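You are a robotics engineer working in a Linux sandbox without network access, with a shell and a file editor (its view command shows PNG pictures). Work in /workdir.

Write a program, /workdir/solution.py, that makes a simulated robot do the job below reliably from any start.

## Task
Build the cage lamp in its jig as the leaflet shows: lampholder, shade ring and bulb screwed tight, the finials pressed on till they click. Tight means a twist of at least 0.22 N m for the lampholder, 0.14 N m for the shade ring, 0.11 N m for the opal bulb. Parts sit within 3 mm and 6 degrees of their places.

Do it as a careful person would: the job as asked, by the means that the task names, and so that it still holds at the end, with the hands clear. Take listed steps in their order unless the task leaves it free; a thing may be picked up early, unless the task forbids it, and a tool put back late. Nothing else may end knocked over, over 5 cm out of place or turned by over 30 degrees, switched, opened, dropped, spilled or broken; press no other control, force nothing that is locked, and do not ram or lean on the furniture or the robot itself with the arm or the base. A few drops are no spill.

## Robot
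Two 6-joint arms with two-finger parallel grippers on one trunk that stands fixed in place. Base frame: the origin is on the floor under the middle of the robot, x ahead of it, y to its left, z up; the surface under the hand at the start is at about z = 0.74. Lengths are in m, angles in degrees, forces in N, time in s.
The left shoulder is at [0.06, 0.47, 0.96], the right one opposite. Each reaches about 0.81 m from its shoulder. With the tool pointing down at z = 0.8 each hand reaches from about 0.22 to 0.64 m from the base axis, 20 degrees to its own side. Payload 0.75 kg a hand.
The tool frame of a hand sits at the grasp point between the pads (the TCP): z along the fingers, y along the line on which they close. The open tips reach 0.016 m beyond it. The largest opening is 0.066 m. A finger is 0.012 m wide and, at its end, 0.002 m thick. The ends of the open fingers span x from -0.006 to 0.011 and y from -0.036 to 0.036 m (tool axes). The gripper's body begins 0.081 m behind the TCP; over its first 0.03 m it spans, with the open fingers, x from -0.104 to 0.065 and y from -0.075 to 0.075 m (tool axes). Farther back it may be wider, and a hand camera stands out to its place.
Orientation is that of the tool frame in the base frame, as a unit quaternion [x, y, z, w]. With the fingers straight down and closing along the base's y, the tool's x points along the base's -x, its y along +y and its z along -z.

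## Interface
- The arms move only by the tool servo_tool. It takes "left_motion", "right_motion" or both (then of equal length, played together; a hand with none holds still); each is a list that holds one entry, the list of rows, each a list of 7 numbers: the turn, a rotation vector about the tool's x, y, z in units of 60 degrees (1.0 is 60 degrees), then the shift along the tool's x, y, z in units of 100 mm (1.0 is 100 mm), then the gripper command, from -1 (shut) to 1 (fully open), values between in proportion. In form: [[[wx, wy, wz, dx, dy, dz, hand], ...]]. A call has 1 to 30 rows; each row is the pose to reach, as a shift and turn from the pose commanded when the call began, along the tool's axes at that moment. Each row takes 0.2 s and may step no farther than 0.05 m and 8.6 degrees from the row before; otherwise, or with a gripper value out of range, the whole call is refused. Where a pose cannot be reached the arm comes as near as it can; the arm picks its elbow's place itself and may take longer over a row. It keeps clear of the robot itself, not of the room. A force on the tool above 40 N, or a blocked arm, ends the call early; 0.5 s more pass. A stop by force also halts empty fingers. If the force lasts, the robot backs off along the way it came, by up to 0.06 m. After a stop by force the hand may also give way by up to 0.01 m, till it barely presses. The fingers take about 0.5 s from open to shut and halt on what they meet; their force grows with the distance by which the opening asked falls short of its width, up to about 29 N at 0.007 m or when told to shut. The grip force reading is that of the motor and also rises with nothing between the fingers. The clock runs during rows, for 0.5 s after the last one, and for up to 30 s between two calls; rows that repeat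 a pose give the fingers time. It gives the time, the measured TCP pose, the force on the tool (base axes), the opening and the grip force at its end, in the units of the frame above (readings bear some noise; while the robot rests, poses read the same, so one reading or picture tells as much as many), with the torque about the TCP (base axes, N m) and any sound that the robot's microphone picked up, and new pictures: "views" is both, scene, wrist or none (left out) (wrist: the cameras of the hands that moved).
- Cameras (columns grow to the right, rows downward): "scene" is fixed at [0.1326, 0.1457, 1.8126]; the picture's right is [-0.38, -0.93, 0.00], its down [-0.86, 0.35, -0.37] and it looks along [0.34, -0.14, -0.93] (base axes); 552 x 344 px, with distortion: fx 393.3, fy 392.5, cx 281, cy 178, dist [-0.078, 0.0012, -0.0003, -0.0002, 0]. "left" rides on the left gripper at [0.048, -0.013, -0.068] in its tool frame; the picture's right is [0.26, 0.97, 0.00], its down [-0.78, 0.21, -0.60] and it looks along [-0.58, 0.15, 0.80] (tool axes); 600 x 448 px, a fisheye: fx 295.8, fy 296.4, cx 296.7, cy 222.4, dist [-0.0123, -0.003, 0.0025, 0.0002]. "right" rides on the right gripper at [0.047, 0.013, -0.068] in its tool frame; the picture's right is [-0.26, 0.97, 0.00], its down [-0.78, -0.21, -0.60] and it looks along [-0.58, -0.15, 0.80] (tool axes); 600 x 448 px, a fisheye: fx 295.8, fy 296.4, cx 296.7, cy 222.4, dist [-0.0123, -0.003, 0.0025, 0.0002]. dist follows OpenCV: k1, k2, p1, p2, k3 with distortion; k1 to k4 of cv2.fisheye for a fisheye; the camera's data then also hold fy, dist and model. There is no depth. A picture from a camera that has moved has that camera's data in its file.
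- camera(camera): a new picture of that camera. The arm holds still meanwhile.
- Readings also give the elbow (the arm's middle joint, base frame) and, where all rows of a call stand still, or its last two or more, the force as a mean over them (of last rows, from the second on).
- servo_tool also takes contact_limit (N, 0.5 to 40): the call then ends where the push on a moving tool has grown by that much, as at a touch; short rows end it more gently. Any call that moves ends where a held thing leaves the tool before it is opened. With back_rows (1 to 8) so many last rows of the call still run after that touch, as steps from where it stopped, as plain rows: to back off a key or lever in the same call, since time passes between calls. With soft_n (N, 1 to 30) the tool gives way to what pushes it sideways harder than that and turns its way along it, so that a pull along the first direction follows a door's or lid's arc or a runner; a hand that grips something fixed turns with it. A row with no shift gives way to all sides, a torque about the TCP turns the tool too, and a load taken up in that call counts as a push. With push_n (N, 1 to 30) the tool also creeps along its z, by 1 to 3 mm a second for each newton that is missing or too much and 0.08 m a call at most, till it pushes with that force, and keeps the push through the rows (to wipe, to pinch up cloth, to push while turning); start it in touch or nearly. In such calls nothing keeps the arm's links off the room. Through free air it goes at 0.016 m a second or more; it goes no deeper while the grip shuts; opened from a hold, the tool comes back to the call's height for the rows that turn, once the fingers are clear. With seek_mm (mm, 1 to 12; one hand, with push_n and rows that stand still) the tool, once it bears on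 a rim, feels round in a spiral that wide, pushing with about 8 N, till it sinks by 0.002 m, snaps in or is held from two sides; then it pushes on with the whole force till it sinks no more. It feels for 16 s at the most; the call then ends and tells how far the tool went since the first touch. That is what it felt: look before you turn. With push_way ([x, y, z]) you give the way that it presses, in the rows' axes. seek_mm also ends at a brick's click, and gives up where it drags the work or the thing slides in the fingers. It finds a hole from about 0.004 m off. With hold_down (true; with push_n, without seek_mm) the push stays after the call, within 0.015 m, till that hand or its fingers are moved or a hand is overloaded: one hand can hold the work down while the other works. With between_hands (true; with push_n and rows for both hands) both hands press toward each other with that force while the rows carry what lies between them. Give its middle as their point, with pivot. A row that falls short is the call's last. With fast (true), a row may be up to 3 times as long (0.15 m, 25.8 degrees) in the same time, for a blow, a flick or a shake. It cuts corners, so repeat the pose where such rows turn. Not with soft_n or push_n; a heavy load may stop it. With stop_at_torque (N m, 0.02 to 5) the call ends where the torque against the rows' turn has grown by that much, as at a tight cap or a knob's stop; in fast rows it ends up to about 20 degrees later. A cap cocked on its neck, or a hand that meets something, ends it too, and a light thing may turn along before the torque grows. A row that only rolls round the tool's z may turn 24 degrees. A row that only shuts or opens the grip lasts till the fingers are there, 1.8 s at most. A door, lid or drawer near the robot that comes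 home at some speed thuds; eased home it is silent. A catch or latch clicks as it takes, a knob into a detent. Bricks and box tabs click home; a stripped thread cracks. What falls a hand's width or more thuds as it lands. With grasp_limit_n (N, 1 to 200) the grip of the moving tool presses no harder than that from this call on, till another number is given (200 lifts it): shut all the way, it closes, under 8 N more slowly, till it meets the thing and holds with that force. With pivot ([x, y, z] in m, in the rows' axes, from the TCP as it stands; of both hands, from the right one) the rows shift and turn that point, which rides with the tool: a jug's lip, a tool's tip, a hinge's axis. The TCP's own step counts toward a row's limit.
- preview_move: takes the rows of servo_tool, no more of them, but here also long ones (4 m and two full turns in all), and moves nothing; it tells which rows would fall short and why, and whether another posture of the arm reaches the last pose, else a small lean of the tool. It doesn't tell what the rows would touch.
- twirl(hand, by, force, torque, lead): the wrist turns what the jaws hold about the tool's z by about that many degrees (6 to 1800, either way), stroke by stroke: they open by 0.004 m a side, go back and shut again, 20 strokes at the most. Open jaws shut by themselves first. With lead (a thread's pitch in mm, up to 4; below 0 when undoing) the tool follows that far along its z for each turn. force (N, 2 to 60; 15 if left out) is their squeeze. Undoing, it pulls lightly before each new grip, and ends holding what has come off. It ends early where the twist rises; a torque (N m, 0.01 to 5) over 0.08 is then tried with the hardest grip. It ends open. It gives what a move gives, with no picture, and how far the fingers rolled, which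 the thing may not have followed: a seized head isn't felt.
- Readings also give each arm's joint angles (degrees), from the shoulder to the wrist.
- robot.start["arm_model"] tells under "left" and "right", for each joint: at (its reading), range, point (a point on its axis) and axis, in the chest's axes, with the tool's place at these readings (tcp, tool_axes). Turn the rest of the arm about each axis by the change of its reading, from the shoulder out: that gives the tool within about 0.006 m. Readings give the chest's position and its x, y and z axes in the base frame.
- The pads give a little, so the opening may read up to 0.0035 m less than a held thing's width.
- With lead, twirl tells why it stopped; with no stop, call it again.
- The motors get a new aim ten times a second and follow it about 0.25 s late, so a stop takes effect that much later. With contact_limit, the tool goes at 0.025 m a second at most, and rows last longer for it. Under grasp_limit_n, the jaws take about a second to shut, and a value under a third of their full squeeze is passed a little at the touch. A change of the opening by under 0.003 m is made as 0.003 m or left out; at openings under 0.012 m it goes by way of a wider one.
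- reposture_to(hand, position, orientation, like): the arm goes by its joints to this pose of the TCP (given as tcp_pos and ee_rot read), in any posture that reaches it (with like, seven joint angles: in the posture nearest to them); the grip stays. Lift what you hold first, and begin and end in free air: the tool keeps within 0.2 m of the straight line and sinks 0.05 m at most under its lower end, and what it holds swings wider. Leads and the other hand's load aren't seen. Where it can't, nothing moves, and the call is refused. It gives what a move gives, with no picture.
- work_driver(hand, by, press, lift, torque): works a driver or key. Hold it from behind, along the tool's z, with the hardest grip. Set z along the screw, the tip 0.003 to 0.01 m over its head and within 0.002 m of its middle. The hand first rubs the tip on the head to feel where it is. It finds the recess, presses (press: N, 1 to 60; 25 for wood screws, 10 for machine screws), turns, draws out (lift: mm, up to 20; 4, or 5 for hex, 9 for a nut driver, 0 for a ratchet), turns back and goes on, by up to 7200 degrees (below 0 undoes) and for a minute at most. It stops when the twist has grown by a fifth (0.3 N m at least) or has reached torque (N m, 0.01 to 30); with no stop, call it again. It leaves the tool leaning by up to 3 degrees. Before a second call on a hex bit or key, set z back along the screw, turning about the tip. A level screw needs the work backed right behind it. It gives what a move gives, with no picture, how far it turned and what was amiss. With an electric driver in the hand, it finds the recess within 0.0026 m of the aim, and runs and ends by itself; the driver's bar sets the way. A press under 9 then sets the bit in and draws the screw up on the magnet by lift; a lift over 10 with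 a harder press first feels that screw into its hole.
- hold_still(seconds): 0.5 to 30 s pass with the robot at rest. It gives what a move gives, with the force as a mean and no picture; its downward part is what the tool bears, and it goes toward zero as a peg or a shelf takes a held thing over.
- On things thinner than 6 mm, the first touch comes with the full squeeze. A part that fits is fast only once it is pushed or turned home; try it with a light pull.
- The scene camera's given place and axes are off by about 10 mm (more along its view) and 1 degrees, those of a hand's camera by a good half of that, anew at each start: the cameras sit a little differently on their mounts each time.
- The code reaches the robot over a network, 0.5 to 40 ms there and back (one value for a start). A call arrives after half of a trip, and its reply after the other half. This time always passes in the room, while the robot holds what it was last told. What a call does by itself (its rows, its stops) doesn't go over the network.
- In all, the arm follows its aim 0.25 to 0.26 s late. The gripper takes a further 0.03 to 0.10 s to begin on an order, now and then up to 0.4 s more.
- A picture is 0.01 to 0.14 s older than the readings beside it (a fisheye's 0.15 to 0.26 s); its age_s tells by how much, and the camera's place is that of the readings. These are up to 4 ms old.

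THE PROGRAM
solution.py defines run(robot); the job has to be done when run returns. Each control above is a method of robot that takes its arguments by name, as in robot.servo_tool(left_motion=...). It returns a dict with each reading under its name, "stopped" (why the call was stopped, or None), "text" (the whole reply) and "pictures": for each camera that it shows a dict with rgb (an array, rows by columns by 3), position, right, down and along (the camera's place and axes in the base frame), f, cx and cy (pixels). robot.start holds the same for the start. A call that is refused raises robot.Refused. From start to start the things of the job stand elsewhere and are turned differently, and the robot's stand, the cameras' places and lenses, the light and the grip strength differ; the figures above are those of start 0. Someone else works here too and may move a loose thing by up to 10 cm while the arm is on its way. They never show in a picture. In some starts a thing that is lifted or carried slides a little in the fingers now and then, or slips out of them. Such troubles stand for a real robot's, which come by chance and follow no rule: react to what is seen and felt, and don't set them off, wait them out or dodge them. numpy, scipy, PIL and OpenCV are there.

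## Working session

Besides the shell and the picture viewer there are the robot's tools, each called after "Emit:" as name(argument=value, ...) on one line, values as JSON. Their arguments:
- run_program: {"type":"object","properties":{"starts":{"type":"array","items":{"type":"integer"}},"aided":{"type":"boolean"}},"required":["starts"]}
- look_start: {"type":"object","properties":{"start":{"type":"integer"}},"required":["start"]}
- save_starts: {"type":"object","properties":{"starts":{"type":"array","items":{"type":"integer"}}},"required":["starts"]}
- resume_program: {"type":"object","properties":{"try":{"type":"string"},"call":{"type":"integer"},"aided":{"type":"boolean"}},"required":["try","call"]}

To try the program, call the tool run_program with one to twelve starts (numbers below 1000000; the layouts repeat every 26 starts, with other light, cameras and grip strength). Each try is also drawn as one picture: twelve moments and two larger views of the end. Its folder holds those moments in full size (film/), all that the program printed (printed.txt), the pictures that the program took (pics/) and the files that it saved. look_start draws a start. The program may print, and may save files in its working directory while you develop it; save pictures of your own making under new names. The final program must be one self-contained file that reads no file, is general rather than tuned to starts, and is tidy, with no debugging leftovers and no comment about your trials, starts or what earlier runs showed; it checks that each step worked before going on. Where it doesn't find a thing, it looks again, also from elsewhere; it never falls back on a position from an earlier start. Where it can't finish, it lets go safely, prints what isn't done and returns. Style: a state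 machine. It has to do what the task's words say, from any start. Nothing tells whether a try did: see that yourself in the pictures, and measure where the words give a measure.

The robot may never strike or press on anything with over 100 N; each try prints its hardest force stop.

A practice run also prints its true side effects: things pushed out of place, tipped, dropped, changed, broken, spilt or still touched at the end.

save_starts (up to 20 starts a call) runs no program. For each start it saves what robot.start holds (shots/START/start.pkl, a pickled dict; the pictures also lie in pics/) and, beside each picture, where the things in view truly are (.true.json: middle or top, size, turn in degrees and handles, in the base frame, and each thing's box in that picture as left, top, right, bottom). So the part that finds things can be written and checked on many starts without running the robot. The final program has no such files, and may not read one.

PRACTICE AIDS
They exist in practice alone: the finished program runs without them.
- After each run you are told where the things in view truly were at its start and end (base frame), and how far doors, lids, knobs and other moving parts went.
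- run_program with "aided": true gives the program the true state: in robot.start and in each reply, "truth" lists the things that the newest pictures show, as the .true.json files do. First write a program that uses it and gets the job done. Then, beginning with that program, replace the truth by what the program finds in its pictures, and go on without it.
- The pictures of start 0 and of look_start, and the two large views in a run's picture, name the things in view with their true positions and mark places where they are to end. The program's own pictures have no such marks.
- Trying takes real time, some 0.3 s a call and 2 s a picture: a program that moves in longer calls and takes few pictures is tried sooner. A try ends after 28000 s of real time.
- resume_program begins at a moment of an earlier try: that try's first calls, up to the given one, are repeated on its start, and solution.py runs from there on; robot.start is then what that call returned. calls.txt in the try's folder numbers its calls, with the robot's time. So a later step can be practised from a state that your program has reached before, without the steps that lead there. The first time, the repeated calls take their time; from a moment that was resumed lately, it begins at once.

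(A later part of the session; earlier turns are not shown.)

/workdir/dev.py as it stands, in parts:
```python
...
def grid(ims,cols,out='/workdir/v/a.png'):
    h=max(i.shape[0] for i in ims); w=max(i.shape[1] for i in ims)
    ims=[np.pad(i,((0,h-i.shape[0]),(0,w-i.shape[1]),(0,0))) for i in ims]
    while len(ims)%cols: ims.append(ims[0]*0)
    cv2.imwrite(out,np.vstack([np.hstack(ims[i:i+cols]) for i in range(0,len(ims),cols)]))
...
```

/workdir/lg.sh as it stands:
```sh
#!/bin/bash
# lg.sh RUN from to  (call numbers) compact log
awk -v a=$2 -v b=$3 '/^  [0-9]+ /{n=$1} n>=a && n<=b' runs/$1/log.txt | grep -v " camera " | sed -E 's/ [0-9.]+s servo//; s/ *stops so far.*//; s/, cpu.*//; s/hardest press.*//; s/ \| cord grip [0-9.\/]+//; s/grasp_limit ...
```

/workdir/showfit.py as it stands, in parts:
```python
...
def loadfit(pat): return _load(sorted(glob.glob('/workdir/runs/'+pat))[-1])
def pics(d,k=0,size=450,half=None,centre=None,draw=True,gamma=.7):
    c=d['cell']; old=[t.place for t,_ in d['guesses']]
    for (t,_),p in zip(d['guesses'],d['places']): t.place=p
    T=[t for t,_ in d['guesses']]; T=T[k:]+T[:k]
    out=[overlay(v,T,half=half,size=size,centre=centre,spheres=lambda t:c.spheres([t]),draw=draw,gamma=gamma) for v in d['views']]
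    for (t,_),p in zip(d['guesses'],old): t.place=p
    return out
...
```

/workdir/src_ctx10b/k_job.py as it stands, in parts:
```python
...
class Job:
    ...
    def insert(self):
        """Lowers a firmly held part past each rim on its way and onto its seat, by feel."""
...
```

```bash
cd /workdir; cut -c1-420 v/pm_all.txt | grep -v "^The lamp" | grep -v routes; grep -n "^[A-Z]" runs/019_start58/log.txt | grep -n -i "finial" | awk -F: '{print $3}' | sed -E 's/, cpu.*//' | tr '\n' ';' | cut -c1-3000
```

```text
0 [ 0.47 -0.04] cpu 92 sim 826 calls 300 pics 106  fini:l0.7(12>12)* [tidy 4s] cord:r0.4(11>12) coll:r0.4(12>12) hub:r2.1(44>44) lamp:r0.2(24>24) slee:r0.7(24>24) shad:r0.6(24>24) bulb:r1.6(34>48) rib:l3.1(51>53) rib:l2.8(45>39)+r0.0(48>47) rib:l1.0(42>41) [fetch 16s] rib:l2.6(41>39)+r0.0(26>24) rib:l3.3(53>38)+r0.0(42>41) rib:l3.1(41>40)+r0.0(38>36) hoop:r0.6(12>12) [bring 7s] fini:r0.4(30>30) fini:r1.6(40>40) fini:
1 [0.51 0.05] cpu 87 sim 770 calls 275 pics 100  cord:r1.2(40>40) coll:l0.8(24>24) hub:l2.1(30>30) lamp:r1.9(40>40) slee:l0.9(24>24) shad:r2.8(40>40) bulb:r2.0(27>52) rib:l3.0(46>47) rib:l3.4(45>48) rib:l2.2(55>56) rib:l3.2(37>47)+r0.0(42>40) rib:l2.6(52>51) [fetch 15s] [bring 11s] rib:l2.9(37>44)+r0.0(42>40) hoop:r3.5(39>40) fini:l1.4(40>40) fini:l3.1(44>44) [choose 5s] fini:l0.6(24>24) fini:l2.4(40>40) fini:l0.6(30
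2 [ 0.42 -0.1 ] cpu 89 sim 876 calls 310 pics 106  slee:r0.0(12>12)* [tidy 5s] fini:r0.5(24>24)* cord:r0.3(11>12) coll:r0.5(12>12) hub:r0.0(0>0) lamp:r0.0(0>0) slee:r0.6(0>0) shad:r0.1(0>0) bulb:r0.6(39>40) rib:l2.9(52>53) rib:l3.0(45>71)+r0.0(48>47) rib:l1.0(42>41) rib:l2.6(41>14)+r0.0(2>0) rib:l2.8(41>12)+r0.0(2>0) rib:l2.7(33>31)+r0.0(26>24) hoop:r2.0(12>12) fini:r0.5(24>24) fini:r0.3(12>12) fini:l1.0(40>40) [choo
3 [ 0.43 -0.1 ] cpu 105 sim 839 calls 299 pics 106  [tidy 4s] cord:r0.4(29>30) coll:r0.5(24>24) hub:r0.0(0>0) lamp:r0.0(0>0) [choose 4s] slee:r0.6(12>12) shad:r0.2(0>0) bulb:r2.3(35>44) rib:l3.0(62>35)+r0.0(27>30) rib:l2.8(53>55)+r0.0(42>41) rib:l0.9(42>41) [fetch 26s] rib:l2.5(41>16)+r0.0(2>0) rib:l2.7(41>42)+r0.0(26>24) rib:l2.7(37>35)+r0.0(32>30) hoop:r0.1(0>0) fini:r0.2(24>24) [choose 8s] fini:r1.6(36>36) fini:r2
4 [ 0.52 -0.1 ] cpu 92 sim 852 calls 309 pics 107  [tidy 7s] cord:r0.7(23>24) coll:r1.1(12>12) hub:r0.2(12>12) lamp:r0.1(24>24) slee:r0.8(24>24) shad:r0.8(24>24) bulb:r3.2(22>72) rib:l3.8(73>45)+r0.0(37>40) rib:l2.9(45>43)+r0.0(48>47) rib:l1.9(62>62) [fetch 7s] rib:l2.5(45>46)+r0.0(26>24) rib:l3.0(41>38)+r0.0(32>30) rib:l2.7(41>32)+r0.0(26>24) hoop:r0.5(12>12) fini:r1.0(40>40) [choose 5s] fini:r0.7(36>36) fini:l1.5(4
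5 [0.42 0.01] cpu 152 sim 864 calls 304 pics 102  fini:r3.6(40>40)* [tidy 4s] fini:r1.0(24>24)* cord:r0.9(29>30) coll:l0.6(12>12) hub:l0.1(12>12) lamp:r0.3(24>24) [choose 10s] [screw 5s] slee:r0.9(36>36) shad:r0.7(24>24) bulb:r0.7(35>44) rib:l3.7(62>38)+r0.0(41>44) rib:l2.2(37>40) rib:l1.3(45>44) [bring 6s] rib:l2.7(41>44) rib:l1.0(45>44) [bring 4s] rib:l3.1(57>37)+r0.0(14>12) hoop:r1.4(11>12) [bring 8s] fini:l0.9(40
6 [ 0.48 -0.14] cpu 135 sim 856 calls 310 pics 108  fini:r0.8(24>24)* [tidy 10s] fini:r0.1(12>12)* [tidy 8s] cord:r0.4(23>24) [choose 6s] coll:r0.4(24>24) [choose 12s] hub:r4.7(56>56) [choose 13s] [bring 5s] lamp:r0.0(12>12) [choose 7s] slee:r0.6(0>0) shad:r0.2(0>0) bulb:r3.3(6>84) rib:l3.0(55>48)+r0.0(37>40) rib:l2.7(53>44)+r0.0(42>41) rib:l1.1(45>44) [fetch 4s] rib:l2.5(45>35)+r0.0(14>12) rib:l2.6(41>22)+r0.0(2>0) 
7 [ 0.52 -0.15] cpu 73 sim 828 calls 297 pics 107  fini:r1.2(24>24)* cord:r0.5(29>30) coll:r0.4(12>12) hub:r1.3(40>40) lamp:r0.0(12>12) slee:r0.8(12>12) shad:r0.4(12>12) bulb:r3.0(7>84) rib:l3.4(62>46)+r0.0(37>40) rib:l2.7(53>44)+r0.0(42>41) rib:l2.3(62>62) rib:l2.5(45>40)+r0.0(14>12) rib:l2.5(41>39)+r0.0(26>24) rib:l2.6(57>24)+r0.0(2>0) hoop:r0.7(17>12) fini:r0.2(30>30) fini:r0.9(40>40) fini:r0.1(12>12) fini:r1.1(40
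9 [ 0.52 -0.15] cpu 83 sim 912 calls 332 pics 109  coll:r3.1(40>40)* cord:r0.5(12>12) coll:r0.3(12>12) hub:r0.0(12>12) lamp:r2.1(40>52) slee:r0.8(12>12) shad:r0.5(12>12) bulb:r4.8(22>95) rib:l3.2(62>42)+r0.0(37>40) rib:l2.8(57>33)+r0.0(42>41) rib:l2.2(62>62) rib:l2.5(45>36)+r0.0(26>24) rib:l2.6(45>39)+r0.0(26>24) rib:l2.4(41>32)+r0.0(26>24) hoop:r0.1(12>12) fini:r0.4(30>30) fini:r0.6(40>40) fini:r1.0(40>40) fini:r1.5
10 [ 0.37 -0.1 ] cpu 96 sim 808 calls 293 pics 104  [tidy 4s] cord:r0.0(12>12) coll:r0.7(12>12) hub:r0.0(12>12) lamp:r0.0(0>0) [choose 6s] slee:r0.6(0>0) shad:r0.1(0>0) bulb:r3.6(21>95) [bring 4s] rib:l3.0(63>31)+r0.0(27>30) rib:l2.6(41>33)+r0.0(2>0) [fetch 4s] rib:l1.1(45>44) [bring 5s] rib:l2.5(41>5)+r0.0(2>0) rib:l2.6(26>24) rib:l2.4(33>25)+r0.0(26>24) hoop:r0.1(0>0) fini:r0.4(24>24) [choose 4s] fini:r0.9(30>30) f
11 [ 0.42 -0.1 ] cpu 83 sim 860 calls 311 pics 107  fini:r1.5(30>30)* [tidy 6s] cord:r0.3(12>12) coll:r0.7(24>24) hub:r0.0(0>0) lamp:r0.0(0>0) slee:r0.6(0>0) shad:r0.1(0>0) bulb:r1.0(37>44) rib:l3.0(62>21)+r0.0(27>30) rib:l3.0(53>50)+r0.0(42>41) rib:l1.0(42>41) rib:l2.7(41>47)+r0.0(32>30) rib:l3.0(33>25)+r0.0(14>12) rib:l2.9(53>43)+r0.0(26>24) hoop:r0.1(0>0) fini:r0.3(12>12) [choose 4s] fini:l1.8(44>44) fini:r1.2(12>
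12 [ 0.42 -0.05] cpu 123 sim 905 calls 320 pics 107  coll:r1.4(30>30)* fini:l0.0(12>12)* fini:r0.6(30>30)* cord:r0.4(23>24) coll:r0.3(12>12) hub:r0.1(12>12) lamp:r0.0(12>12) [choose 6s] slee:r0.8(44>44) shad:r0.2(12>12) bulb:r2.1(16>72) rib:l3.1(62>40)+r0.0(33>36) [bring 7s] rib:l2.9(45>53)+r0.0(48>47) rib:l1.0(42>41) [fetch 13s] rib:l2.6(41>21)+r0.0(14>12) rib:l2.9(14>12) rib:l2.6(33>23)+r0.0(26>24) hoop:r0.2(0>0) [
13 [ 0.47 -0.1 ] cpu 88 sim 877 calls 315 pics 107  fini:l1.4(30>30)* [tidy 6s] fini:r1.4(24>24)* cord:r0.3(11>12) coll:r0.2(0>0) hub:r0.0(12>12) lamp:r0.0(12>12) [choose 4s] slee:r1.0(36>36) shad:r0.3(12>12) bulb:r1.0(34>44) rib:l3.0(55>56) rib:l2.9(45>43)+r0.0(48>47) rib:l0.8(42>41) rib:l2.5(41>16)+r0.0(2>0) rib:l2.8(41>31)+r0.0(32>30) rib:l2.7(33>30)+r0.0(26>24) hoop:r0.2(12>12) fini:r0.6(30>30) [choose 6s] fini:r
14 [0.46 0.  ] cpu 102 sim 807 calls 289 pics 102  cord:r1.0(24>24) coll:l0.4(24>24) hub:r0.8(24>24) lamp:r0.6(30>30) slee:l0.9(36>36) shad:r1.3(30>30) bulb:r2.4(15>72) rib:l3.5(52>53) rib:l3.0(45>26)+r0.0(48>47) rib:l1.3(42>41) [fetch 17s] rib:l2.9(41>42)+r0.0(32>30) rib:l1.4(45>44) [fetch 6s] [bring 10s] rib:l3.0(41>51)+r0.0(38>36) hoop:r1.2(23>24) fini:l0.9(40>40) fini:l2.9(44>44) [choose 4s] fini:l0.5(24>24) fini
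15 [ 0.52 -0.15] cpu 70 sim 849 calls 309 pics 108  [tidy 6s] cord:r0.5(29>30) coll:r0.3(12>12) hub:r0.0(12>12) lamp:r0.0(12>12) slee:r1.0(36>36) shad:r0.6(12>12) bulb:r1.2(39>44) rib:l3.4(73>39)+r0.0(37>40) rib:l2.9(57>44)+r0.0(42>41) rib:l2.5(62>62) [bring 9s] rib:l2.5(45>32)+r0.0(14>12) rib:l2.6(45>49)+r0.0(32>30) rib:l2.4(41>43)+r0.0(26>24) hoop:r0.2(12>12) fini:r0.6(36>36) fini:r0.2(30>30) fini:r0.3(30>30) fini:
16 [ 0.42 -0.05] cpu 81 sim 885 calls 311 pics 105  fini:l0.0(0>0)* [tidy 6s] cord:r0.3(10>12) coll:r0.3(0>0) hub:r0.1(12>12) lamp:r2.9(18>72) [choose 5s] slee:l0.9(30>30) shad:r0.2(12>12) bulb:r3.6(16>72) rib:l3.1(55>35)+r0.0(37>40) rib:l2.9(45>39)+r0.0(48>47) rib:l1.1(42>41) [fetch 9s] rib:l2.7(41>26)+r0.0(2>0) rib:l2.5(14>12) rib:l2.7(33>17)+r0.0(26>24) hoop:r0.1(0>0) fini:l0.7(40>40) fini:r1.6(24>24) fini:l0.2(24
17 [0.47 0.05] cpu 72 sim 799 calls 277 pics 98  cord:r1.9(29>30) coll:l0.4(12>12) hub:r1.0(36>36) lamp:r1.4(44>44) slee:l0.7(30>30) shad:r1.9(36>36) bulb:r1.5(26>52) rib:l3.9(52>53) rib:l2.1(37>40) rib:l1.7(55>54) [bring 5s] rib:l2.7(41>44) rib:l1.0(45>44) [bring 8s] rib:l3.0(33>36)+r0.0(46>44) hoop:r2.4(36>36) fini:l0.8(40>40) fini:l0.5(30>30) fini:l1.2(40>40) fini:l0.5(24>24) fini:l0.7(36>36) fini:l1.7(40>40)
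18 [0.41 0.05] cpu 78 sim 792 calls 280 pics 99  fini:r1.6(36>36)* [tidy 5s] cord:r1.4(23>24) coll:l0.5(24>24) hub:l0.7(24>24) lamp:r0.9(30>30) slee:l0.6(12>12) shad:r1.4(30>30) bulb:r2.5(18>35)+l0.0(90>12) rib:l2.6(37>40) rib:l1.7(33>36) rib:l1.5(26>24) rib:l1.9(33>36) rib:l0.9(45>44) [bring 15s] rib:l2.0(2>0) hoop:r2.1(30>30) fini:l0.6(30>30) fini:l0.6(30>30) fini:r0.4(24>24) fini:l0.3(12>12) fini:l0.6(30>30) fini:
19 [ 0.52 -0.  ] cpu 86 sim 850 calls 309 pics 106  [tidy 8s] cord:r3.0(24>24) coll:r0.6(30>30) hub:r0.9(30>30) lamp:r1.2(36>36) slee:l1.0(36>36) shad:r2.2(36>36) bulb:r1.6(44>44) rib:l2.8(52>53) rib:l3.2(37>50)+r0.0(55>54) rib:l2.4(58>59) [fetch 4s] rib:l2.8(41>41)+r0.0(32>30) rib:l3.0(57>49)+r0.0(42>41) rib:l2.8(41>58)+r0.0(38>36) hoop:r3.2(30>30) [bring 5s] fini:l2.3(44>44) fini:l3.7(0>0)* [choose 5s] fini:r2.1(44
20 [ 0.42 -0.05] cpu 100 sim 870 calls 306 pics 105  fini:l0.4(12>12)* [tidy 5s] cord:r0.3(11>12) coll:r0.9(24>24) hub:r0.0(12>12) lamp:r0.0(12>12) slee:r0.8(44>44) shad:r0.2(12>12) bulb:r0.5(39>40) rib:l3.0(63>40)+r0.0(33>36) [bring 5s] rib:l3.0(45>44)+r0.0(48>47) rib:l1.1(42>41) [fetch 15s] rib:l2.7(41>47)+r0.0(2>0) rib:l2.8(14>12) [fetch 4s] rib:l2.8(33>17)+r0.0(14>12) hoop:r0.6(6>0) fini:r0.2(24>24) [choose 4s] f
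22 [ 0.47 -0.1 ] cpu 72 sim 806 calls 296 pics 107  fini:r2.4(36>36)* [tidy 4s] cord:r0.6(39>40) coll:r0.4(24>24) hub:r0.0(12>12) lamp:r0.0(12>12) slee:r0.7(12>12) shad:r0.2(12>12) bulb:r1.8(19>60) rib:l3.1(55>50)+r0.0(37>40) rib:l2.9(45>48)+r0.0(48>47) rib:l0.8(42>41) rib:l2.5(41>35)+r0.0(14>12) rib:l3.0(45>43)+r0.0(32>30) rib:l2.7(33>21)+r0.0(14>12) hoop:r0.7(6>0) fini:r0.6(36>36) [choose 4s] fini:r0.7(24>24) fini:
23 [ 0.47 -0.1 ] cpu 78 sim 842 calls 310 pics 108  fini:r0.7(24>24)* [tidy 5s] cord:r0.1(0>0) coll:r0.4(12>12) hub:r0.1(12>12) lamp:r2.1(18>72) slee:r1.0(24>24) shad:r0.3(12>12) bulb:r4.5(20>72) rib:l3.0(55>38)+r0.0(37>40) rib:l2.9(45>32)+r0.0(48>47) rib:l0.8(42>41) rib:l2.5(41>9)+r0.0(2>0) rib:l2.7(41>44)+r0.0(32>30) rib:l2.7(33>33)+r0.0(26>24) hoop:r0.3(6>12) fini:r0.1(24>24) fini:r0.8(30>30) fini:r0.0(12>12) fini
FETCH finial (call 35, 84s;GRASP finial (call 37, 116s;BRING finial (call 41, 122s;SET_DOWN finial (call 43, 130s;TIDY finial (call 46, 135s;FETCH finial (call 46, 135s;GRASP finial (call 47, 143s;BRING finial (call 51, 148s;SET_DOWN finial (call 52, 155s;TIDY finial (call 55, 160s;CHOOSE finial (call 55, 160s;FETCH finial (call 781, 1446s;GRASP finial (call 785, 1464s;BRING finial (call 789, 1470s;ALIGN finial (call 790, 1476s;PROBE finial (call 794, 1485s;PRESS finial (call 798, 1492s;LEAVE finial (call 799, 1494s;FETCH finial (call 801, 1497s;GRASP finial (call 803, 1510s;BRING finial (call 807, 1516s;ALIGN finial (call 808, 1522s;PROBE finial (call 812, 1531s;PRESS finial (call 815, 1536s;RECOVER finial (call 818, 1546s;BRING finial (call 819, 1549s;ALIGN finial (call 820, 1550s;RECOVER finial (call 823, 1555s;REPLAN finial (call 823, 1555s;BRING finial (call 823, 1555s;ALIGN finial (call 826, 1565s;RECOVER finial (call 828, 1571s;REPLAN finial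 (call 828, 1571s;BRING finial (call 828, 1571s;SET_DOWN finial (call 831, 1580s;TIDY finial (call 834, 1586s;CHOOSE finial (call 834, 1586s;FETCH finial (call 834, 1586s;RECOVER finial (call 835, 1590s;SEARCH finial (call 835, 1590s;FETCH finial (call 841, 1603s;GRASP finial (call 843, 1607s;BRING finial (call 847, 1613s;ALIGN finial (call 849, 1623s;PROBE finial (call 855, 1635s;BACK_OFF finial (call 861, 1645s;ALIGN finial (call 862, 1647s;PROBE finial (call 868, 1660s;BACK_OFF finial (call 870, 1665s;ALIGN finial (call 871, 1666s;PROBE finial (call 876, 1675s;BACK_OFF finial (call 879, 1682s;ALIGN finial (call 880, 1684s;PROBE finial (call 884, 1692s;BACK_OFF finial (call 886, 1697s;RECOVER finial (call 887, 1700s;REPLAN finial (call 887, 1700s;BRING finial (call 887, 1700s;ALIGN finial (call 888, 1705s;PROBE finial (call 891, 1708s;BACK_OFF finial (call 895, 1714s;ALIGN finial (call 896, 1715s;PROBE finial (call 902, 1726s;BACK_OFF finial (call 904, 1730s;ALIGN finial (call 905, 1732s;PROBE finial (call 909, 1742s;BACK_OFF finial (call 913, 1748s;ALIGN finial (call 914, 1750s;PROBE finial (call 918, 1759s;BACK_OFF finial (call 921, 1769s;RECOVER finial (call 922, 1770s;REPLAN finial (call 922, 1770s;BRING finial (call 922, 1770s;SET_DOWN finial (call 924, 1787s;TIDY finial (call 927, 1792s;CHOOSE finial (call 927, 1792s;FETCH finial (call 927, 1792s;RECOVER finial (call 928, 1799s;SEARCH finial (call 928, 1799s;FETCH finial (call 934, 1812s;GRASP finial (call 936, 1818s;RECOVER finial (call 939, 1822s;SEARCH finial (call 941, 1824s;
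```

View /workdir/runs/019_start58/film.png

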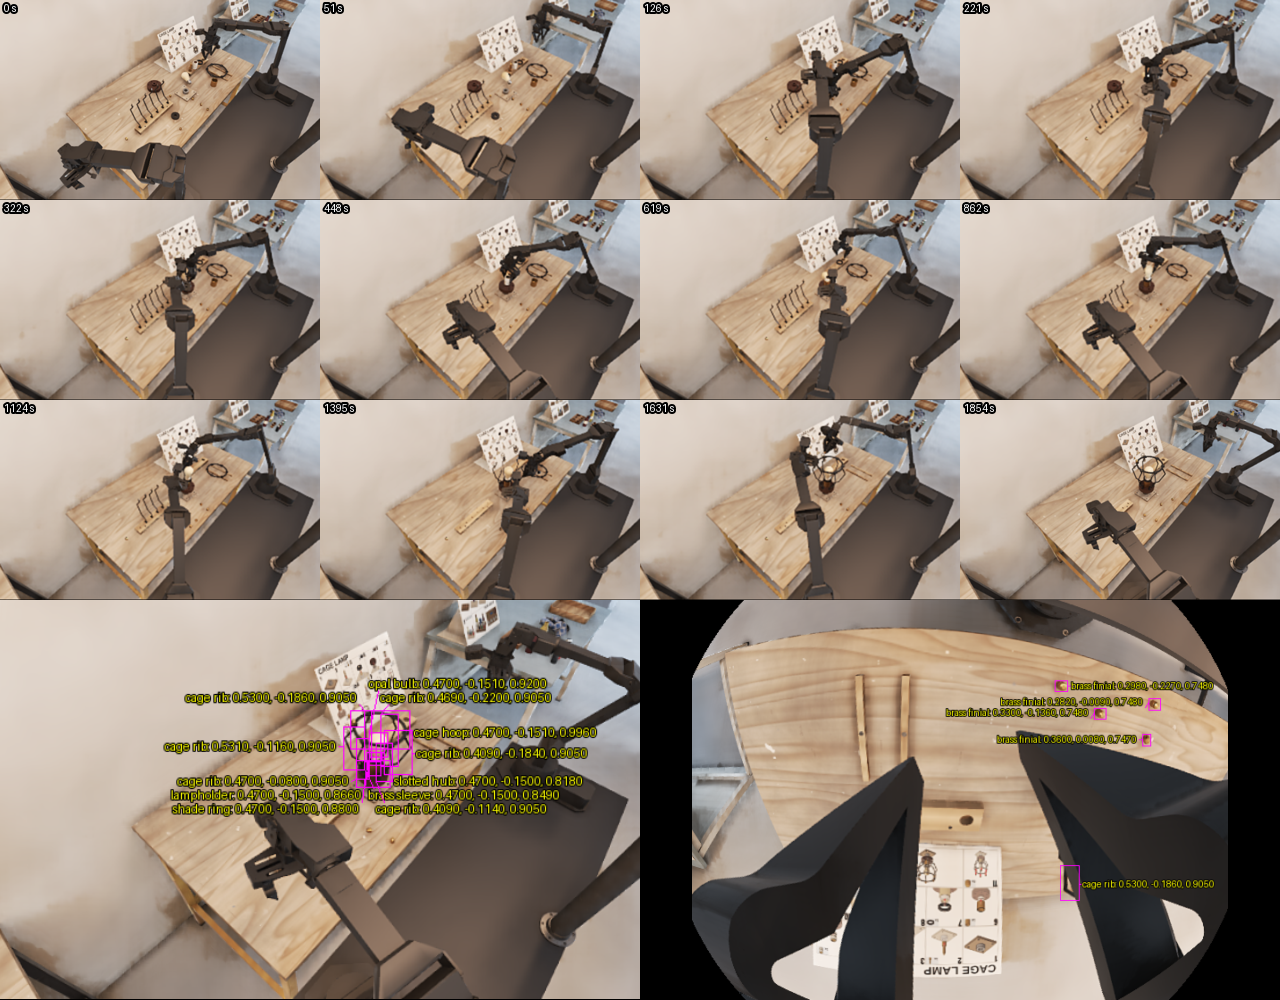

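```bash
cd /workdir && grep -c built v/pm_all.txt; grep SETBACK v/pm_all.txt; ./lg.sh 019_start58 786 835 210
```

```text
22
  FIT 0786_76_finial 1 finial 0.84/61 d[-0.5 0.7 0.0][0.0 0.0 0.0] drift [-0.1 0.2 0.5]
GRASP finial (call 785, 1464s
  787 r13  hold[-0.9 -0.1 -0.4][0.0 -0.1 0.2] w32.5 F[2 4 -3] T[-0.17 0.12 0.01]
  788 r1   hold[-1.4 -0.4 -0.4][0.1 -0.4 0.2] w13.9 F[5 8 1] T[-0.19 0.04 0.04]
  789 r7  seat[-225.4 216.1 -219.6][1.0 -1.0 30.4] w13.9 F[3 6 -0] T[-0.23 0.05 0.01]
BRING finial (call 789, 1470s
  790 r22  seat[1.0 -0.3 21.5][0.2 -0.2 0.0] w13.9 F[10 6 4] T[-0.19 0.21 -0.01]
ALIGN finial (call 790, 1476s
  792 l25   w66.1 F[-6 5 -4] T[-0.07 -0.17 0.05]
  FIT 0793_77_finial 2 finial 0.88/96 d[0.2 -0.3 0.1][-0.7 1.1 0.0] | rib 0.79/251 d[-0.1 0.3 -0.1][-0.6 0.3 -0.5] | jig 0.76/46 hub 0.84/88 shade ring 0.88/100 bulb 0.41/97 lampholder 0.60/42 d[-0.0 -0.0 0.0][
  GAUGED seat[0.4 -0.6 21.0][-0.3 0.7 0.5] doubt [-0.48 -0.46]
  794 l15   w66.1 F[1 -3 0] T[-0.05 -0.09 -0.03]
  FIT 0795_78_finial 3 finial 0.88/133 d[-0.1 -0.2 -0.2][-0.4 0.5 0.0] | rib 0.81/385 d[-0.1 0.5 -0.3][0.1 0.2 -0.1] | jig 0.66/104 hub 0.89/162 shade ring 0.87/204 bulb 0.32/228 lampholder 0.64/78 d[-0.1 -0.0 
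  GAUGED seat[0.0 -0.7 21.1][-0.7 1.2 0.7] doubt [-0.43 -0.38]
PROBE finial (call 794, 1485s
  796 r6  seat[1.2 -0.8 16.3][-0.1 0.0 0.0] w13.9 F[1 0 -2] T[0.10 -0.24 0.00]
  797 r4  seat[0.3 -0.5 18.1][-0.0 0.1 0.2] w13.9 F[2 1 1] T[-0.15 0.09 0.01]
  798 r11  seat[0.6 0.9 2.6][0.2 -0.0 0.3] w13.9 F[7 5 2] T[-0.07 -0.04 -0.01]
PRESS finial (call 798, 1492s
  799 r10  seat[-0.2 0.0 0.8][-0.0 0.3 0.1] w13.9 F[-2 -1 -2] T[0.08 -0.14 -0.02]   heard: snap
LEAVE finial (call 799, 1494s
  800 r1    w32.8 F[-2 -1 -2] T[0.03 -0.20 0.00]
  801 r7   w32.8 F[7 5 4] T[-0.13 0.21 0.01]
CHOOSE  (call 801, 1497s
  PLAN finial right cost 0.1 lean 24>23
FETCH finial (call 801, 1497s
  802 l25   w66.1 F[-0 0 -1] T[0.00 0.12 -0.03]
  803 r20  hold[-2.3 0.5 -49.5][0.1 -0.2 -0.3] w32.8 F[0 2 -2] T[0.15 -0.05 -0.08]
  FIT 0804_79_finial 1 finial 0.79/61 d[0.3 0.5 0.0][0.0 0.0 0.0] drift [0.1 0.1 0.3]
GRASP finial (call 803, 1510s
  805 r10  hold[-0.9 1.1 -0.4][-0.1 -0.2 -0.3] w32.8 F[-1 -3 -1] T[0.16 -0.19 -0.02]
  806 r1   hold[-0.3 0.2 -0.6][0.1 -0.2 -0.6] w13.9 F[1 2 -0] T[-0.16 0.15 -0.01]
  807 r7  seat[-257.1 237.6 -219.7][0.8 -1.1 46.3] w13.9 F[1 2 -1] T[-0.13 0.11 -0.03]
BRING finial (call 807, 1516s
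  808 r25  seat[0.7 -2.3 21.0][-0.1 -0.1 -0.3] w13.9 F[-7 -5 -5] T[0.17 -0.16 -0.01]
ALIGN finial (call 808, 1522s
  810 l25   w66.1 F[-3 4 -4] T[-0.19 -0.14 0.09]
  FIT 0811_80_finial 2 finial 0.82/85 d[-1.2 -0.8 -1.5][0.2 0.3 -0.0] | rib 0.67/174 d[0.6 0.0 -1.3][-0.5 -0.1 0.8] | jig 0.00/0 hub 0.76/33 shade ring 0.80/109 bulb 0.49/168 lampholder 0.57/55 d[-0.2 0.0 0.0][
  GAUGED seat[0.2 -4.3 20.4][0.7 0.5 -1.0] doubt [-0.53 -0.47]
  812 l17   w66.1 F[0 0 -1] T[0.00 -0.09 -0.04]
  FIT 0813_81_finial 3 finial 0.80/126 d[0.2 -0.0 -1.5][-0.3 0.8 -0.0] | rib 0.69/252 d[0.7 0.2 0.2][0.2 -0.4 0.3] | jig 0.00/0 hub 0.64/45 shade ring 0.77/111 bulb 0.51/216 lampholder 0.56/58 d[-0.3 0.0 0.0][-
  GAUGED seat[1.7 -2.8 17.9][-0.2 1.5 -1.3] doubt [-0.44 -0.30]
PROBE finial (call 812, 1531s
  814 r5  seat[1.0 0.3 16.1][0.1 0.0 -0.0] w13.9 F[9 4 2] T[-0.04 0.27 0.01]
  815 r9  seat[1.6 0.2 6.1][0.4 -0.3 -0.4] w13.9 F[2 1 -1] T[0.03 -0.24 -0.03]
PRESS finial (call 815, 1536s
  816 r10  seat[2.7 -4.1 4.8][-0.2 0.1 -0.1] w13.9 F[3 1 0] T[0.01 0.17 0.01]
  817 r16  seat[1.7 -2.3 2.2][-0.1 0.3 -0.3] w13.9 F[10 4 2] T[-0.02 0.23 -0.01]
  818 r18  seat[-0.3 -0.4 -7.0][-0.6 1.0 -0.0] w13.6 F[6 4 -2] T[-0.03 0.19 0.03]
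  SETBACK the finial did not click
RECOVER finial (call 818, 1546s
  819 r11  seat[-0.2 0.7 20.5][-0.3 1.0 -0.0] w13.6 F[5 3 3] T[-0.01 0.22 0.02]
BRING finial (call 819, 1549s
  820 r4  seat[0.3 0.7 20.3][0.0 0.1 0.0] w13.6 F[7 4 2] T[-0.11 -0.02 0.01]
ALIGN finial (call 820, 1550s
  FIT 0822_82_finial 2 finial 0.43/108 d[-4.9 -5.2 -4.4][-3.7 4.4 -0.0] | rib 0.61/134 d[0.1 0.1 -0.6][-0.5 0.3 1.8] | jig 0.00/0 hub 0.00/0 shade ring 0.00/0 bulb 0.39/84 lampholder 0.00/0 d[0.0 0.0 0.0][-0.1 
  GAUGED seat[-5.4 -6.1 16.8][-3.5 4.1 -1.8] doubt [-0.63 -0.48]
  823 l16   w66.1 F[0 -1 -1] T[-0.08 0.06 0.00]
  FIT 0824_83_finial 3 finial 0.35/149 d[-0.3 -0.7 1.2][-0.1 0.2 -0.0] | rib 0.77/155 d[0.0 -0.0 -0.5][0.8 1.2 -1.3] | jig 0.00/0 hub 0.00/0 shade ring 0.00/0 bulb 0.44/83 lampholder 0.00/0 d[0.0 0.0 0.0][-0.4 
  SETBACK the finial is not seen in the hand
RECOVER finial (call 823, 1555s
REPLAN finial (call 823, 1555s
BRING finial (call 823, 1555s
  825 l29   w66.1 F[-1 -0 0] T[-0.02 0.08 -0.02]
  826 r15  seat[-0.8 0.6 22.4][0.3 0.1 0.0] w13.6 F[-4 -2 -3] T[0.02 -0.11 0.03]
ALIGN finial (call 826, 1565s
  828 l27   w66.1 F[-4 3 -2] T[-0.15 -0.04 0.11]
  FIT 0829_84_finial 2 finial 0.30/124 d[-5.1 -1.3 -3.2][-0.5 6.5 -0.1] | rib 0.79/144 d[0.1 0.2 -0.8][0.7 0.7 -0.7] | jig 0.00/0 hub 0.00/0 shade ring 0.00/0 bulb 0.49/47 lampholder 0.00/0 d[0.0 -0.0 0.0][0.2 
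  SETBACK the finial is not seen in the hand
RECOVER finial (call 828, 1571s
REPLAN finial (call 828, 1571s
BRING finial (call 828, 1571s
  830 r17  seat[-10.5 -54.7 262.0][1.0 -2.8 -10.9] w13.6 F[1 2 4] T[-0.25 0.01 -0.10]
  831 r16  seat[-0.4 0.3 10.7][0.1 0.2 -0.0] w13.6 F[0 0 -3] T[-0.11 -0.07 -0.05]
SET_DOWN finial (call 831, 1580s
  832 r7  seat[0.4 -0.1 -2.6][0.1 -0.0 -0.1] w13.6 F[0 0 -2] T[-0.12 0.06 -0.08]
  833 r1   hold[-0.4 0.4 -0.0][-0.0 -0.1 0.1] w31.6 F[2 2 -2] T[-0.22 0.03 -0.18]
  834 r9  hold[-2.2 0.5 -51.9][-0.2 -0.4 0.2] w31.6 F[0 -0 -1] T[-0.12 0.00 -0.09]
TIDY finial (call 834, 1586s
CHOOSE finial (call 834, 1586s
  PLAN finial right cost 0.5 lean 30>29
FETCH finial (call 834, 1586s
  835 r4  hold[-2.8 1.1 -51.4][-0.5 -0.4 0.5] w31.6 F[2 3 -2] T[0.00 0.03 -0.07]
```

```bash
cd /workdir && export OMP_NUM_THREADS=1; cat showfit.py; python showfit.py 'runs/019_start58/fit/0813*' 2>&1 | tail -3
```

```text
from dev import *
exec(compile(open('/workdir/exp/rec.py').read().split('class _Robot')[0],'rec','exec'))
for _n in ('lampholder', 'sleeve', 'shade ring', 'bulb'): SHAPES['x' + _n] = SHAPES[_n]
def loadfit(pat): return _load(sorted(glob.glob('/workdir/runs/'+pat))[-1])
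def pics(d,k=0,size=450,half=None,centre=None,draw=True,gamma=.7):
    c=d['cell']; old=[t.place for t,_ in d['guesses']]
    for (t,_),p in zip(d['guesses'],d['places']): t.place=p
    T=[t for t,_ in d['guesses']]; T=T[k:]+T[:k]
    out=[overlay(v,T,half=half,size=size,centre=centre,spheres=lambda t:c.spheres([t]),draw=draw,gamma=gamma) for v in d['views']]
    for (t,_),p in zip(d['guesses'],old): t.place=p
    return out
if __name__=='__main__':
    ims=[]
    for p in sys.argv[1:]: ims+=pics(loadfit(p))
    grid(ims,min(len(ims),4 if len(ims)>6 else 3 if len(ims)>4 else len(ims)))
    def loadfit(pat): return _load(sorted(glob.glob('/workdir/runs/'+pat))[-1])
                                   ~~~~~~~~~~~~~~~~~~~~~~~~~~~~~~~~~~~~~~~^^^^
IndexError: list index out of range
```

```bash
cd /workdir && export OMP_NUM_THREADS=1; cat > exp/sf.py <<'P'
import sys; sys.path.insert(0,'/workdir')
from showfit import *
half=int(sys.argv[1]); ims=[]
for p in sys.argv[2:]:
    d=loadfit(p); ims+=pics(d,half=half,size=420)
grid(ims,3 if len(ims)>4 or len(ims)==3 else 2)
P
python exp/sf.py 45 '019_start58/fit/0813*' '019_start58/fit/0824*' 2>&1 | tail -3
```

```text
(no output)
```

View /workdir/v/a.png

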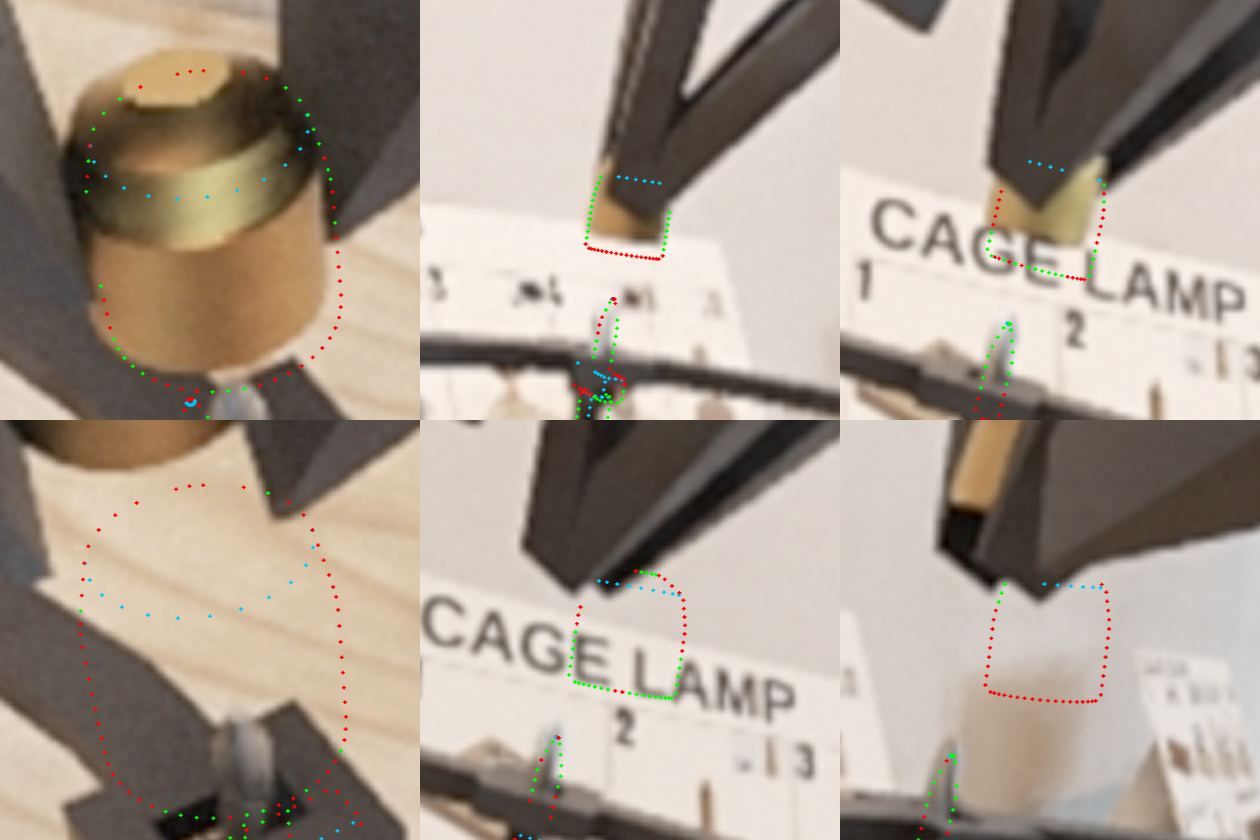

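```bash
cd /workdir && grep -E "FIT 08(11|13)|FIT 079[35]" runs/019_start58/log.txt | sed -E 's/.*drift/drift/'; grep -E "^  FIT" runs/019_start58/log.txt | awk '$3>1' | sed -E 's/ \|.*drift/ drift/' | cut -c1-150 | tail -48
```

```text
drift [-0.8 1.0 0.3 -1.6 0.8 0.0]
drift [-0.7 1.2 0.3 -1.7 0.9 0.1 0.6 0.8 -0.6]
drift [-0.3 0.6 1.2 -0.3 0.5 1.1]
drift [-0.5 0.8 1.8 -0.9 2.2 2.2 1.7 0.1 3.6]
  FIT 0674_52_rib 2 rib 0.74/317 d[-0.1 -0.1 0.0][1.0 -0.1 -0.1] drift [1.8 0.6 1.1 -0.7 -0.7 2.7]
  FIT 0674_53_rib 2 rib 0.33/372 d[-0.5 -0.9 0.4][0.3 0.7 -2.6] drift [1.5 0.6 1.2 -0.7 -0.7 2.8]
  FIT 0687_55_rib 2 rib 0.78/182 d[-1.1 0.2 -1.1][1.1 0.4 -0.6] drift [-0.2 0.2 0.5 -0.4 -0.2 -1.2]
  FIT 0698_56_rib 2 rib 0.75/211 d[0.5 0.1 -0.9][-0.1 -0.2 -0.6] drift [-0.4 -0.6 1.4 -0.3 0.2 1.5]
  FIT 0701_57_rib 3 rib 0.73/353 d[-0.1 -0.2 -0.0][-0.5 0.3 1.2] drift [-0.1 -0.4 0.5 -0.3 -0.5 0.8 1.7 1.9 -0.8]
  FIT 0709_58_rib 2 rib 0.69/199 d[0.7 -2.1 0.1][-0.7 0.1 -0.3] drift [1.4 0.6 0.4 0.4 -0.4 -0.3]
  FIT 0713_59_rib 2 rib 0.70/346 d[0.3 0.4 0.2][-0.6 -0.6 -1.1] drift [1.6 0.7 0.2 -0.0 0.8 1.8]
  FIT 0713_60_rib 2 rib 0.34/360 d[-1.0 -1.0 1.6][0.4 1.8 -2.9] drift [1.1 0.7 0.4 -0.0 0.3 1.0]
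  FIT 0724_62_rib 2 rib 0.75/198 d[-0.4 -0.2 1.4][1.4 -0.2 -0.4] drift [-0.5 -1.4 -0.8 -0.3 0.6 1.2]
  FIT 0733_63_rib 2 rib 0.73/339 d[-0.6 -0.0 -2.9][-1.1 1.6 0.5] drift [0.0 0.6 0.3 1.3 -0.3 0.2]
  FIT 0739_64_rib 2 rib 0.75/312 d[-0.7 -0.4 -0.3][-0.2 0.1 0.4] drift [0.2 1.0 0.7 1.5 -0.2 0.5]
  FIT 0744_65_rib 2 rib 0.73/314 d[1.1 0.6 0.5][0.2 -0.5 0.1] drift [0.4 1.2 0.5 1.3 -0.3 0.4]
  FIT 0754_66_rib 2 rib 0.70/271 d[-0.9 -1.0 -0.5][-0.7 0.2 0.4] drift [1.4 -0.3 0.4 0.5 0.7 0.0]
  FIT 0758_67_rib 2 rib 0.70/315 d[-0.2 -0.0 -0.0][0.5 -1.2 0.1] drift [1.3 -0.2 0.4 -0.2 0.5 0.8]
  FIT 0758_68_rib 2 rib 0.32/464 d[1.7 -1.3 -1.4][0.3 -2.0 -2.1] drift [1.4 -0.1 0.6 -0.3 -0.2 1.7]
  FIT 0769_70_hoop 2 hoop 0.69/229 d[1.1 1.2 -4.2][-1.8 -0.9 -1.5] drift [-0.9 0.5 3.2 0.7 0.4 1.7]
  FIT 0771_71_hoop 3 hoop 0.70/393 d[-0.0 0.0 -0.8][-0.0 -0.0 -0.2] drift [-0.5 0.4 2.9 1.0 0.2 1.5 -0.3 0.4 2.6]
  FIT 0773_72_hoop 4 hoop 0.69/549 d[0.1 0.4 0.3][-0.1 -0.1 0.1] drift [-0.7 0.1 3.4 1.2 -0.2 1.0 -0.5 -0.1 2.1 -0.1 -0.2 1.7]
  FIT 0779_73_hoop 2 hoop 0.65/169 d[-0.1 0.8 1.2][0.6 0.7 0.4] drift [-0.6 0.6 1.7 -0.3 -0.6 3.4]
  FIT 0783_74_hoop 2 hoop 0.66/207 d[-0.0 -0.4 -0.8][-0.1 -0.1 0.1] drift [-1.0 0.8 2.5 -0.8 -0.1 3.0]
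  FIT 0783_75_hoop 2 hoop 0.49/208 d[-0.2 -0.2 -11.4][1.0 1.5 0.5] drift [-0.5 -0.1 0.8 -1.1 -0.5 3.4]
  FIT 0793_77_finial 2 finial 0.88/96 d[0.2 -0.3 0.1][-0.7 1.1 0.0] drift [-0.8 1.0 0.3 -1.6 0.8 0.0]
  FIT 0795_78_finial 3 finial 0.88/133 d[-0.1 -0.2 -0.2][-0.4 0.5 0.0] drift [-0.7 1.2 0.3 -1.7 0.9 0.1 0.6 0.8 -0.6]
  FIT 0811_80_finial 2 finial 0.82/85 d[-1.2 -0.8 -1.5][0.2 0.3 -0.0] drift [-0.3 0.6 1.2 -0.3 0.5 1.1]
  FIT 0813_81_finial 3 finial 0.80/126 d[0.2 -0.0 -1.5][-0.3 0.8 -0.0] drift [-0.5 0.8 1.8 -0.9 2.2 2.2 1.7 0.1 3.6]
  FIT 0822_82_finial 2 finial 0.43/108 d[-4.9 -5.2 -4.4][-3.7 4.4 -0.0] drift [-1.0 1.7 2.4 1.3 -1.6 1.8]
  FIT 0824_83_finial 3 finial 0.35/149 d[-0.3 -0.7 1.2][-0.1 0.2 -0.0] drift [-1.5 1.2 2.2 2.9 -0.1 1.1 0.7 0.1 1.8]
  FIT 0829_84_finial 2 finial 0.30/124 d[-5.1 -1.3 -3.2][-0.5 6.5 -0.1] drift [0.7 -0.1 0.4 0.2 1.3 2.4]
  FIT 0852_87_finial 2 finial 0.55/107 d[1.4 0.5 -6.0][-4.2 0.4 0.0] drift [-1.2 -0.0 4.2 0.5 -0.6 0.5]
  FIT 0854_88_finial 3 finial 0.56/171 d[0.0 -1.1 0.5][-4.0 0.5 -0.0] drift [-1.2 0.2 4.0 0.5 -0.6 0.4 0.4 0.1 3.3]
  FIT 0856_89_finial 4 finial 0.56/210 d[-0.1 -0.6 0.3][-0.8 -0.1 0.0] drift [-1.2 -0.0 3.9 0.5 -0.9 0.4 0.4 -0.2 2.8 0.9 0.7 3.7]
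  FIT 0865_90_finial 2 finial 0.68/102 d[-0.7 -1.9 2.1][4.9 -0.7 -0.1] drift [-1.4 1.5 2.2 0.3 0.7 3.4]
  FIT 0867_91_finial 3 finial 0.65/122 d[-2.4 -5.6 0.7][-4.7 0.3 0.1] drift [-1.2 1.4 2.9 0.6 0.7 2.8 0.4 0.4 3.4]
  FIT 0869_92_finial 4 finial 0.63/156 d[0.7 3.5 -0.1][1.6 -1.7 -0.0] drift [-1.0 1.2 2.5 0.3 0.4 3.2 0.8 1.1 3.2 1.5 1.3 2.9]
  FIT 0873_93_finial 2 finial 0.54/100 d[-2.1 1.3 2.8][-1.7 -3.3 -0.0] drift [-1.3 -0.1 4.0 1.0 1.3 2.1]
  FIT 0875_94_finial 3 finial 0.51/152 d[-0.9 1.7 -0.6][2.9 -0.0 0.2] drift [-0.2 0.2 3.9 -1.1 0.3 1.6 1.1 1.2 4.7]
  FIT 0877_95_finial 4 finial 0.50/195 d[0.2 -1.9 -0.0][-0.2 -4.1 -0.1] drift [-1.1 0.2 4.1 0.5 1.8 1.8 0.9 0.4 4.0 -0.0 0.0 2.2]
  FIT 0883_96_finial 2 finial 0.52/88 d[1.3 -0.2 0.5][-1.0 -0.5 0.0] drift [-1.3 -0.7 4.4 2.3 0.9 1.3]
  FIT 0885_97_finial 3 finial 0.70/133 d[1.3 -0.6 -3.2][3.0 -0.2 0.0] drift [0.2 -1.4 4.0 2.0 0.7 3.8 1.0 2.2 2.6]
  FIT 0890_98_finial 2 finial 0.72/91 d[3.8 -1.4 1.1][1.0 -2.9 0.0] drift [0.4 1.4 -0.1 0.8 0.9 3.0]
  FIT 0892_99_finial 3 finial 0.76/123 d[0.1 0.4 0.0][0.2 2.3 0.0] drift [0.3 1.2 -0.3 -0.5 0.2 2.8 -0.2 -0.6 4.2]
  FIT 0899_100_finial 2 finial 0.75/87 d[-3.2 0.0 2.9][1.6 0.0 -0.0] drift [2.2 1.0 -2.4 0.5 -0.1 0.9]
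  FIT 0901_101_finial 3 finial 0.75/111 d[1.3 0.1 -0.9][2.8 -4.5 -0.2] drift [2.0 1.0 -2.0 0.2 0.2 1.2 2.6 -0.3 1.9]
  FIT 0903_102_finial 4 finial 0.67/165 d[-0.8 -0.9 -0.8][-2.9 4.7 0.2] drift [1.6 1.3 -1.2 0.2 0.1 1.4 2.9 -0.6 1.7 -0.3 -0.9 1.1]
  FIT 0908_103_finial 2 finial 0.75/90 d[-1.0 1.1 0.5][1.1 4.5 0.0] drift [2.6 0.7 -2.1 -0.8 0.0 0.8]
  FIT 0910_104_finial 3 finial 0.70/127 d[-0.1 0.8 -1.4][0.8 -0.1 -0.1] drift [2.3 -0.0 -1.0 -1.0 1.1 2.0 2.1 -0.4 2.5]
  FIT 0917_105_finial 2 finial 0.74/84 d[0.2 -0.5 2.5][2.2 -5.8 0.1] drift [2.9 1.0 -2.6 1.5 -0.6 2.3]
  FIT 0919_106_finial 3 finial 0.74/119 d[0.6 0.0 -1.1][2.3 -5.6 0.1] drift [2.6 1.1 -1.4 1.1 0.5 3.2 2.7 0.5 0.7]
```

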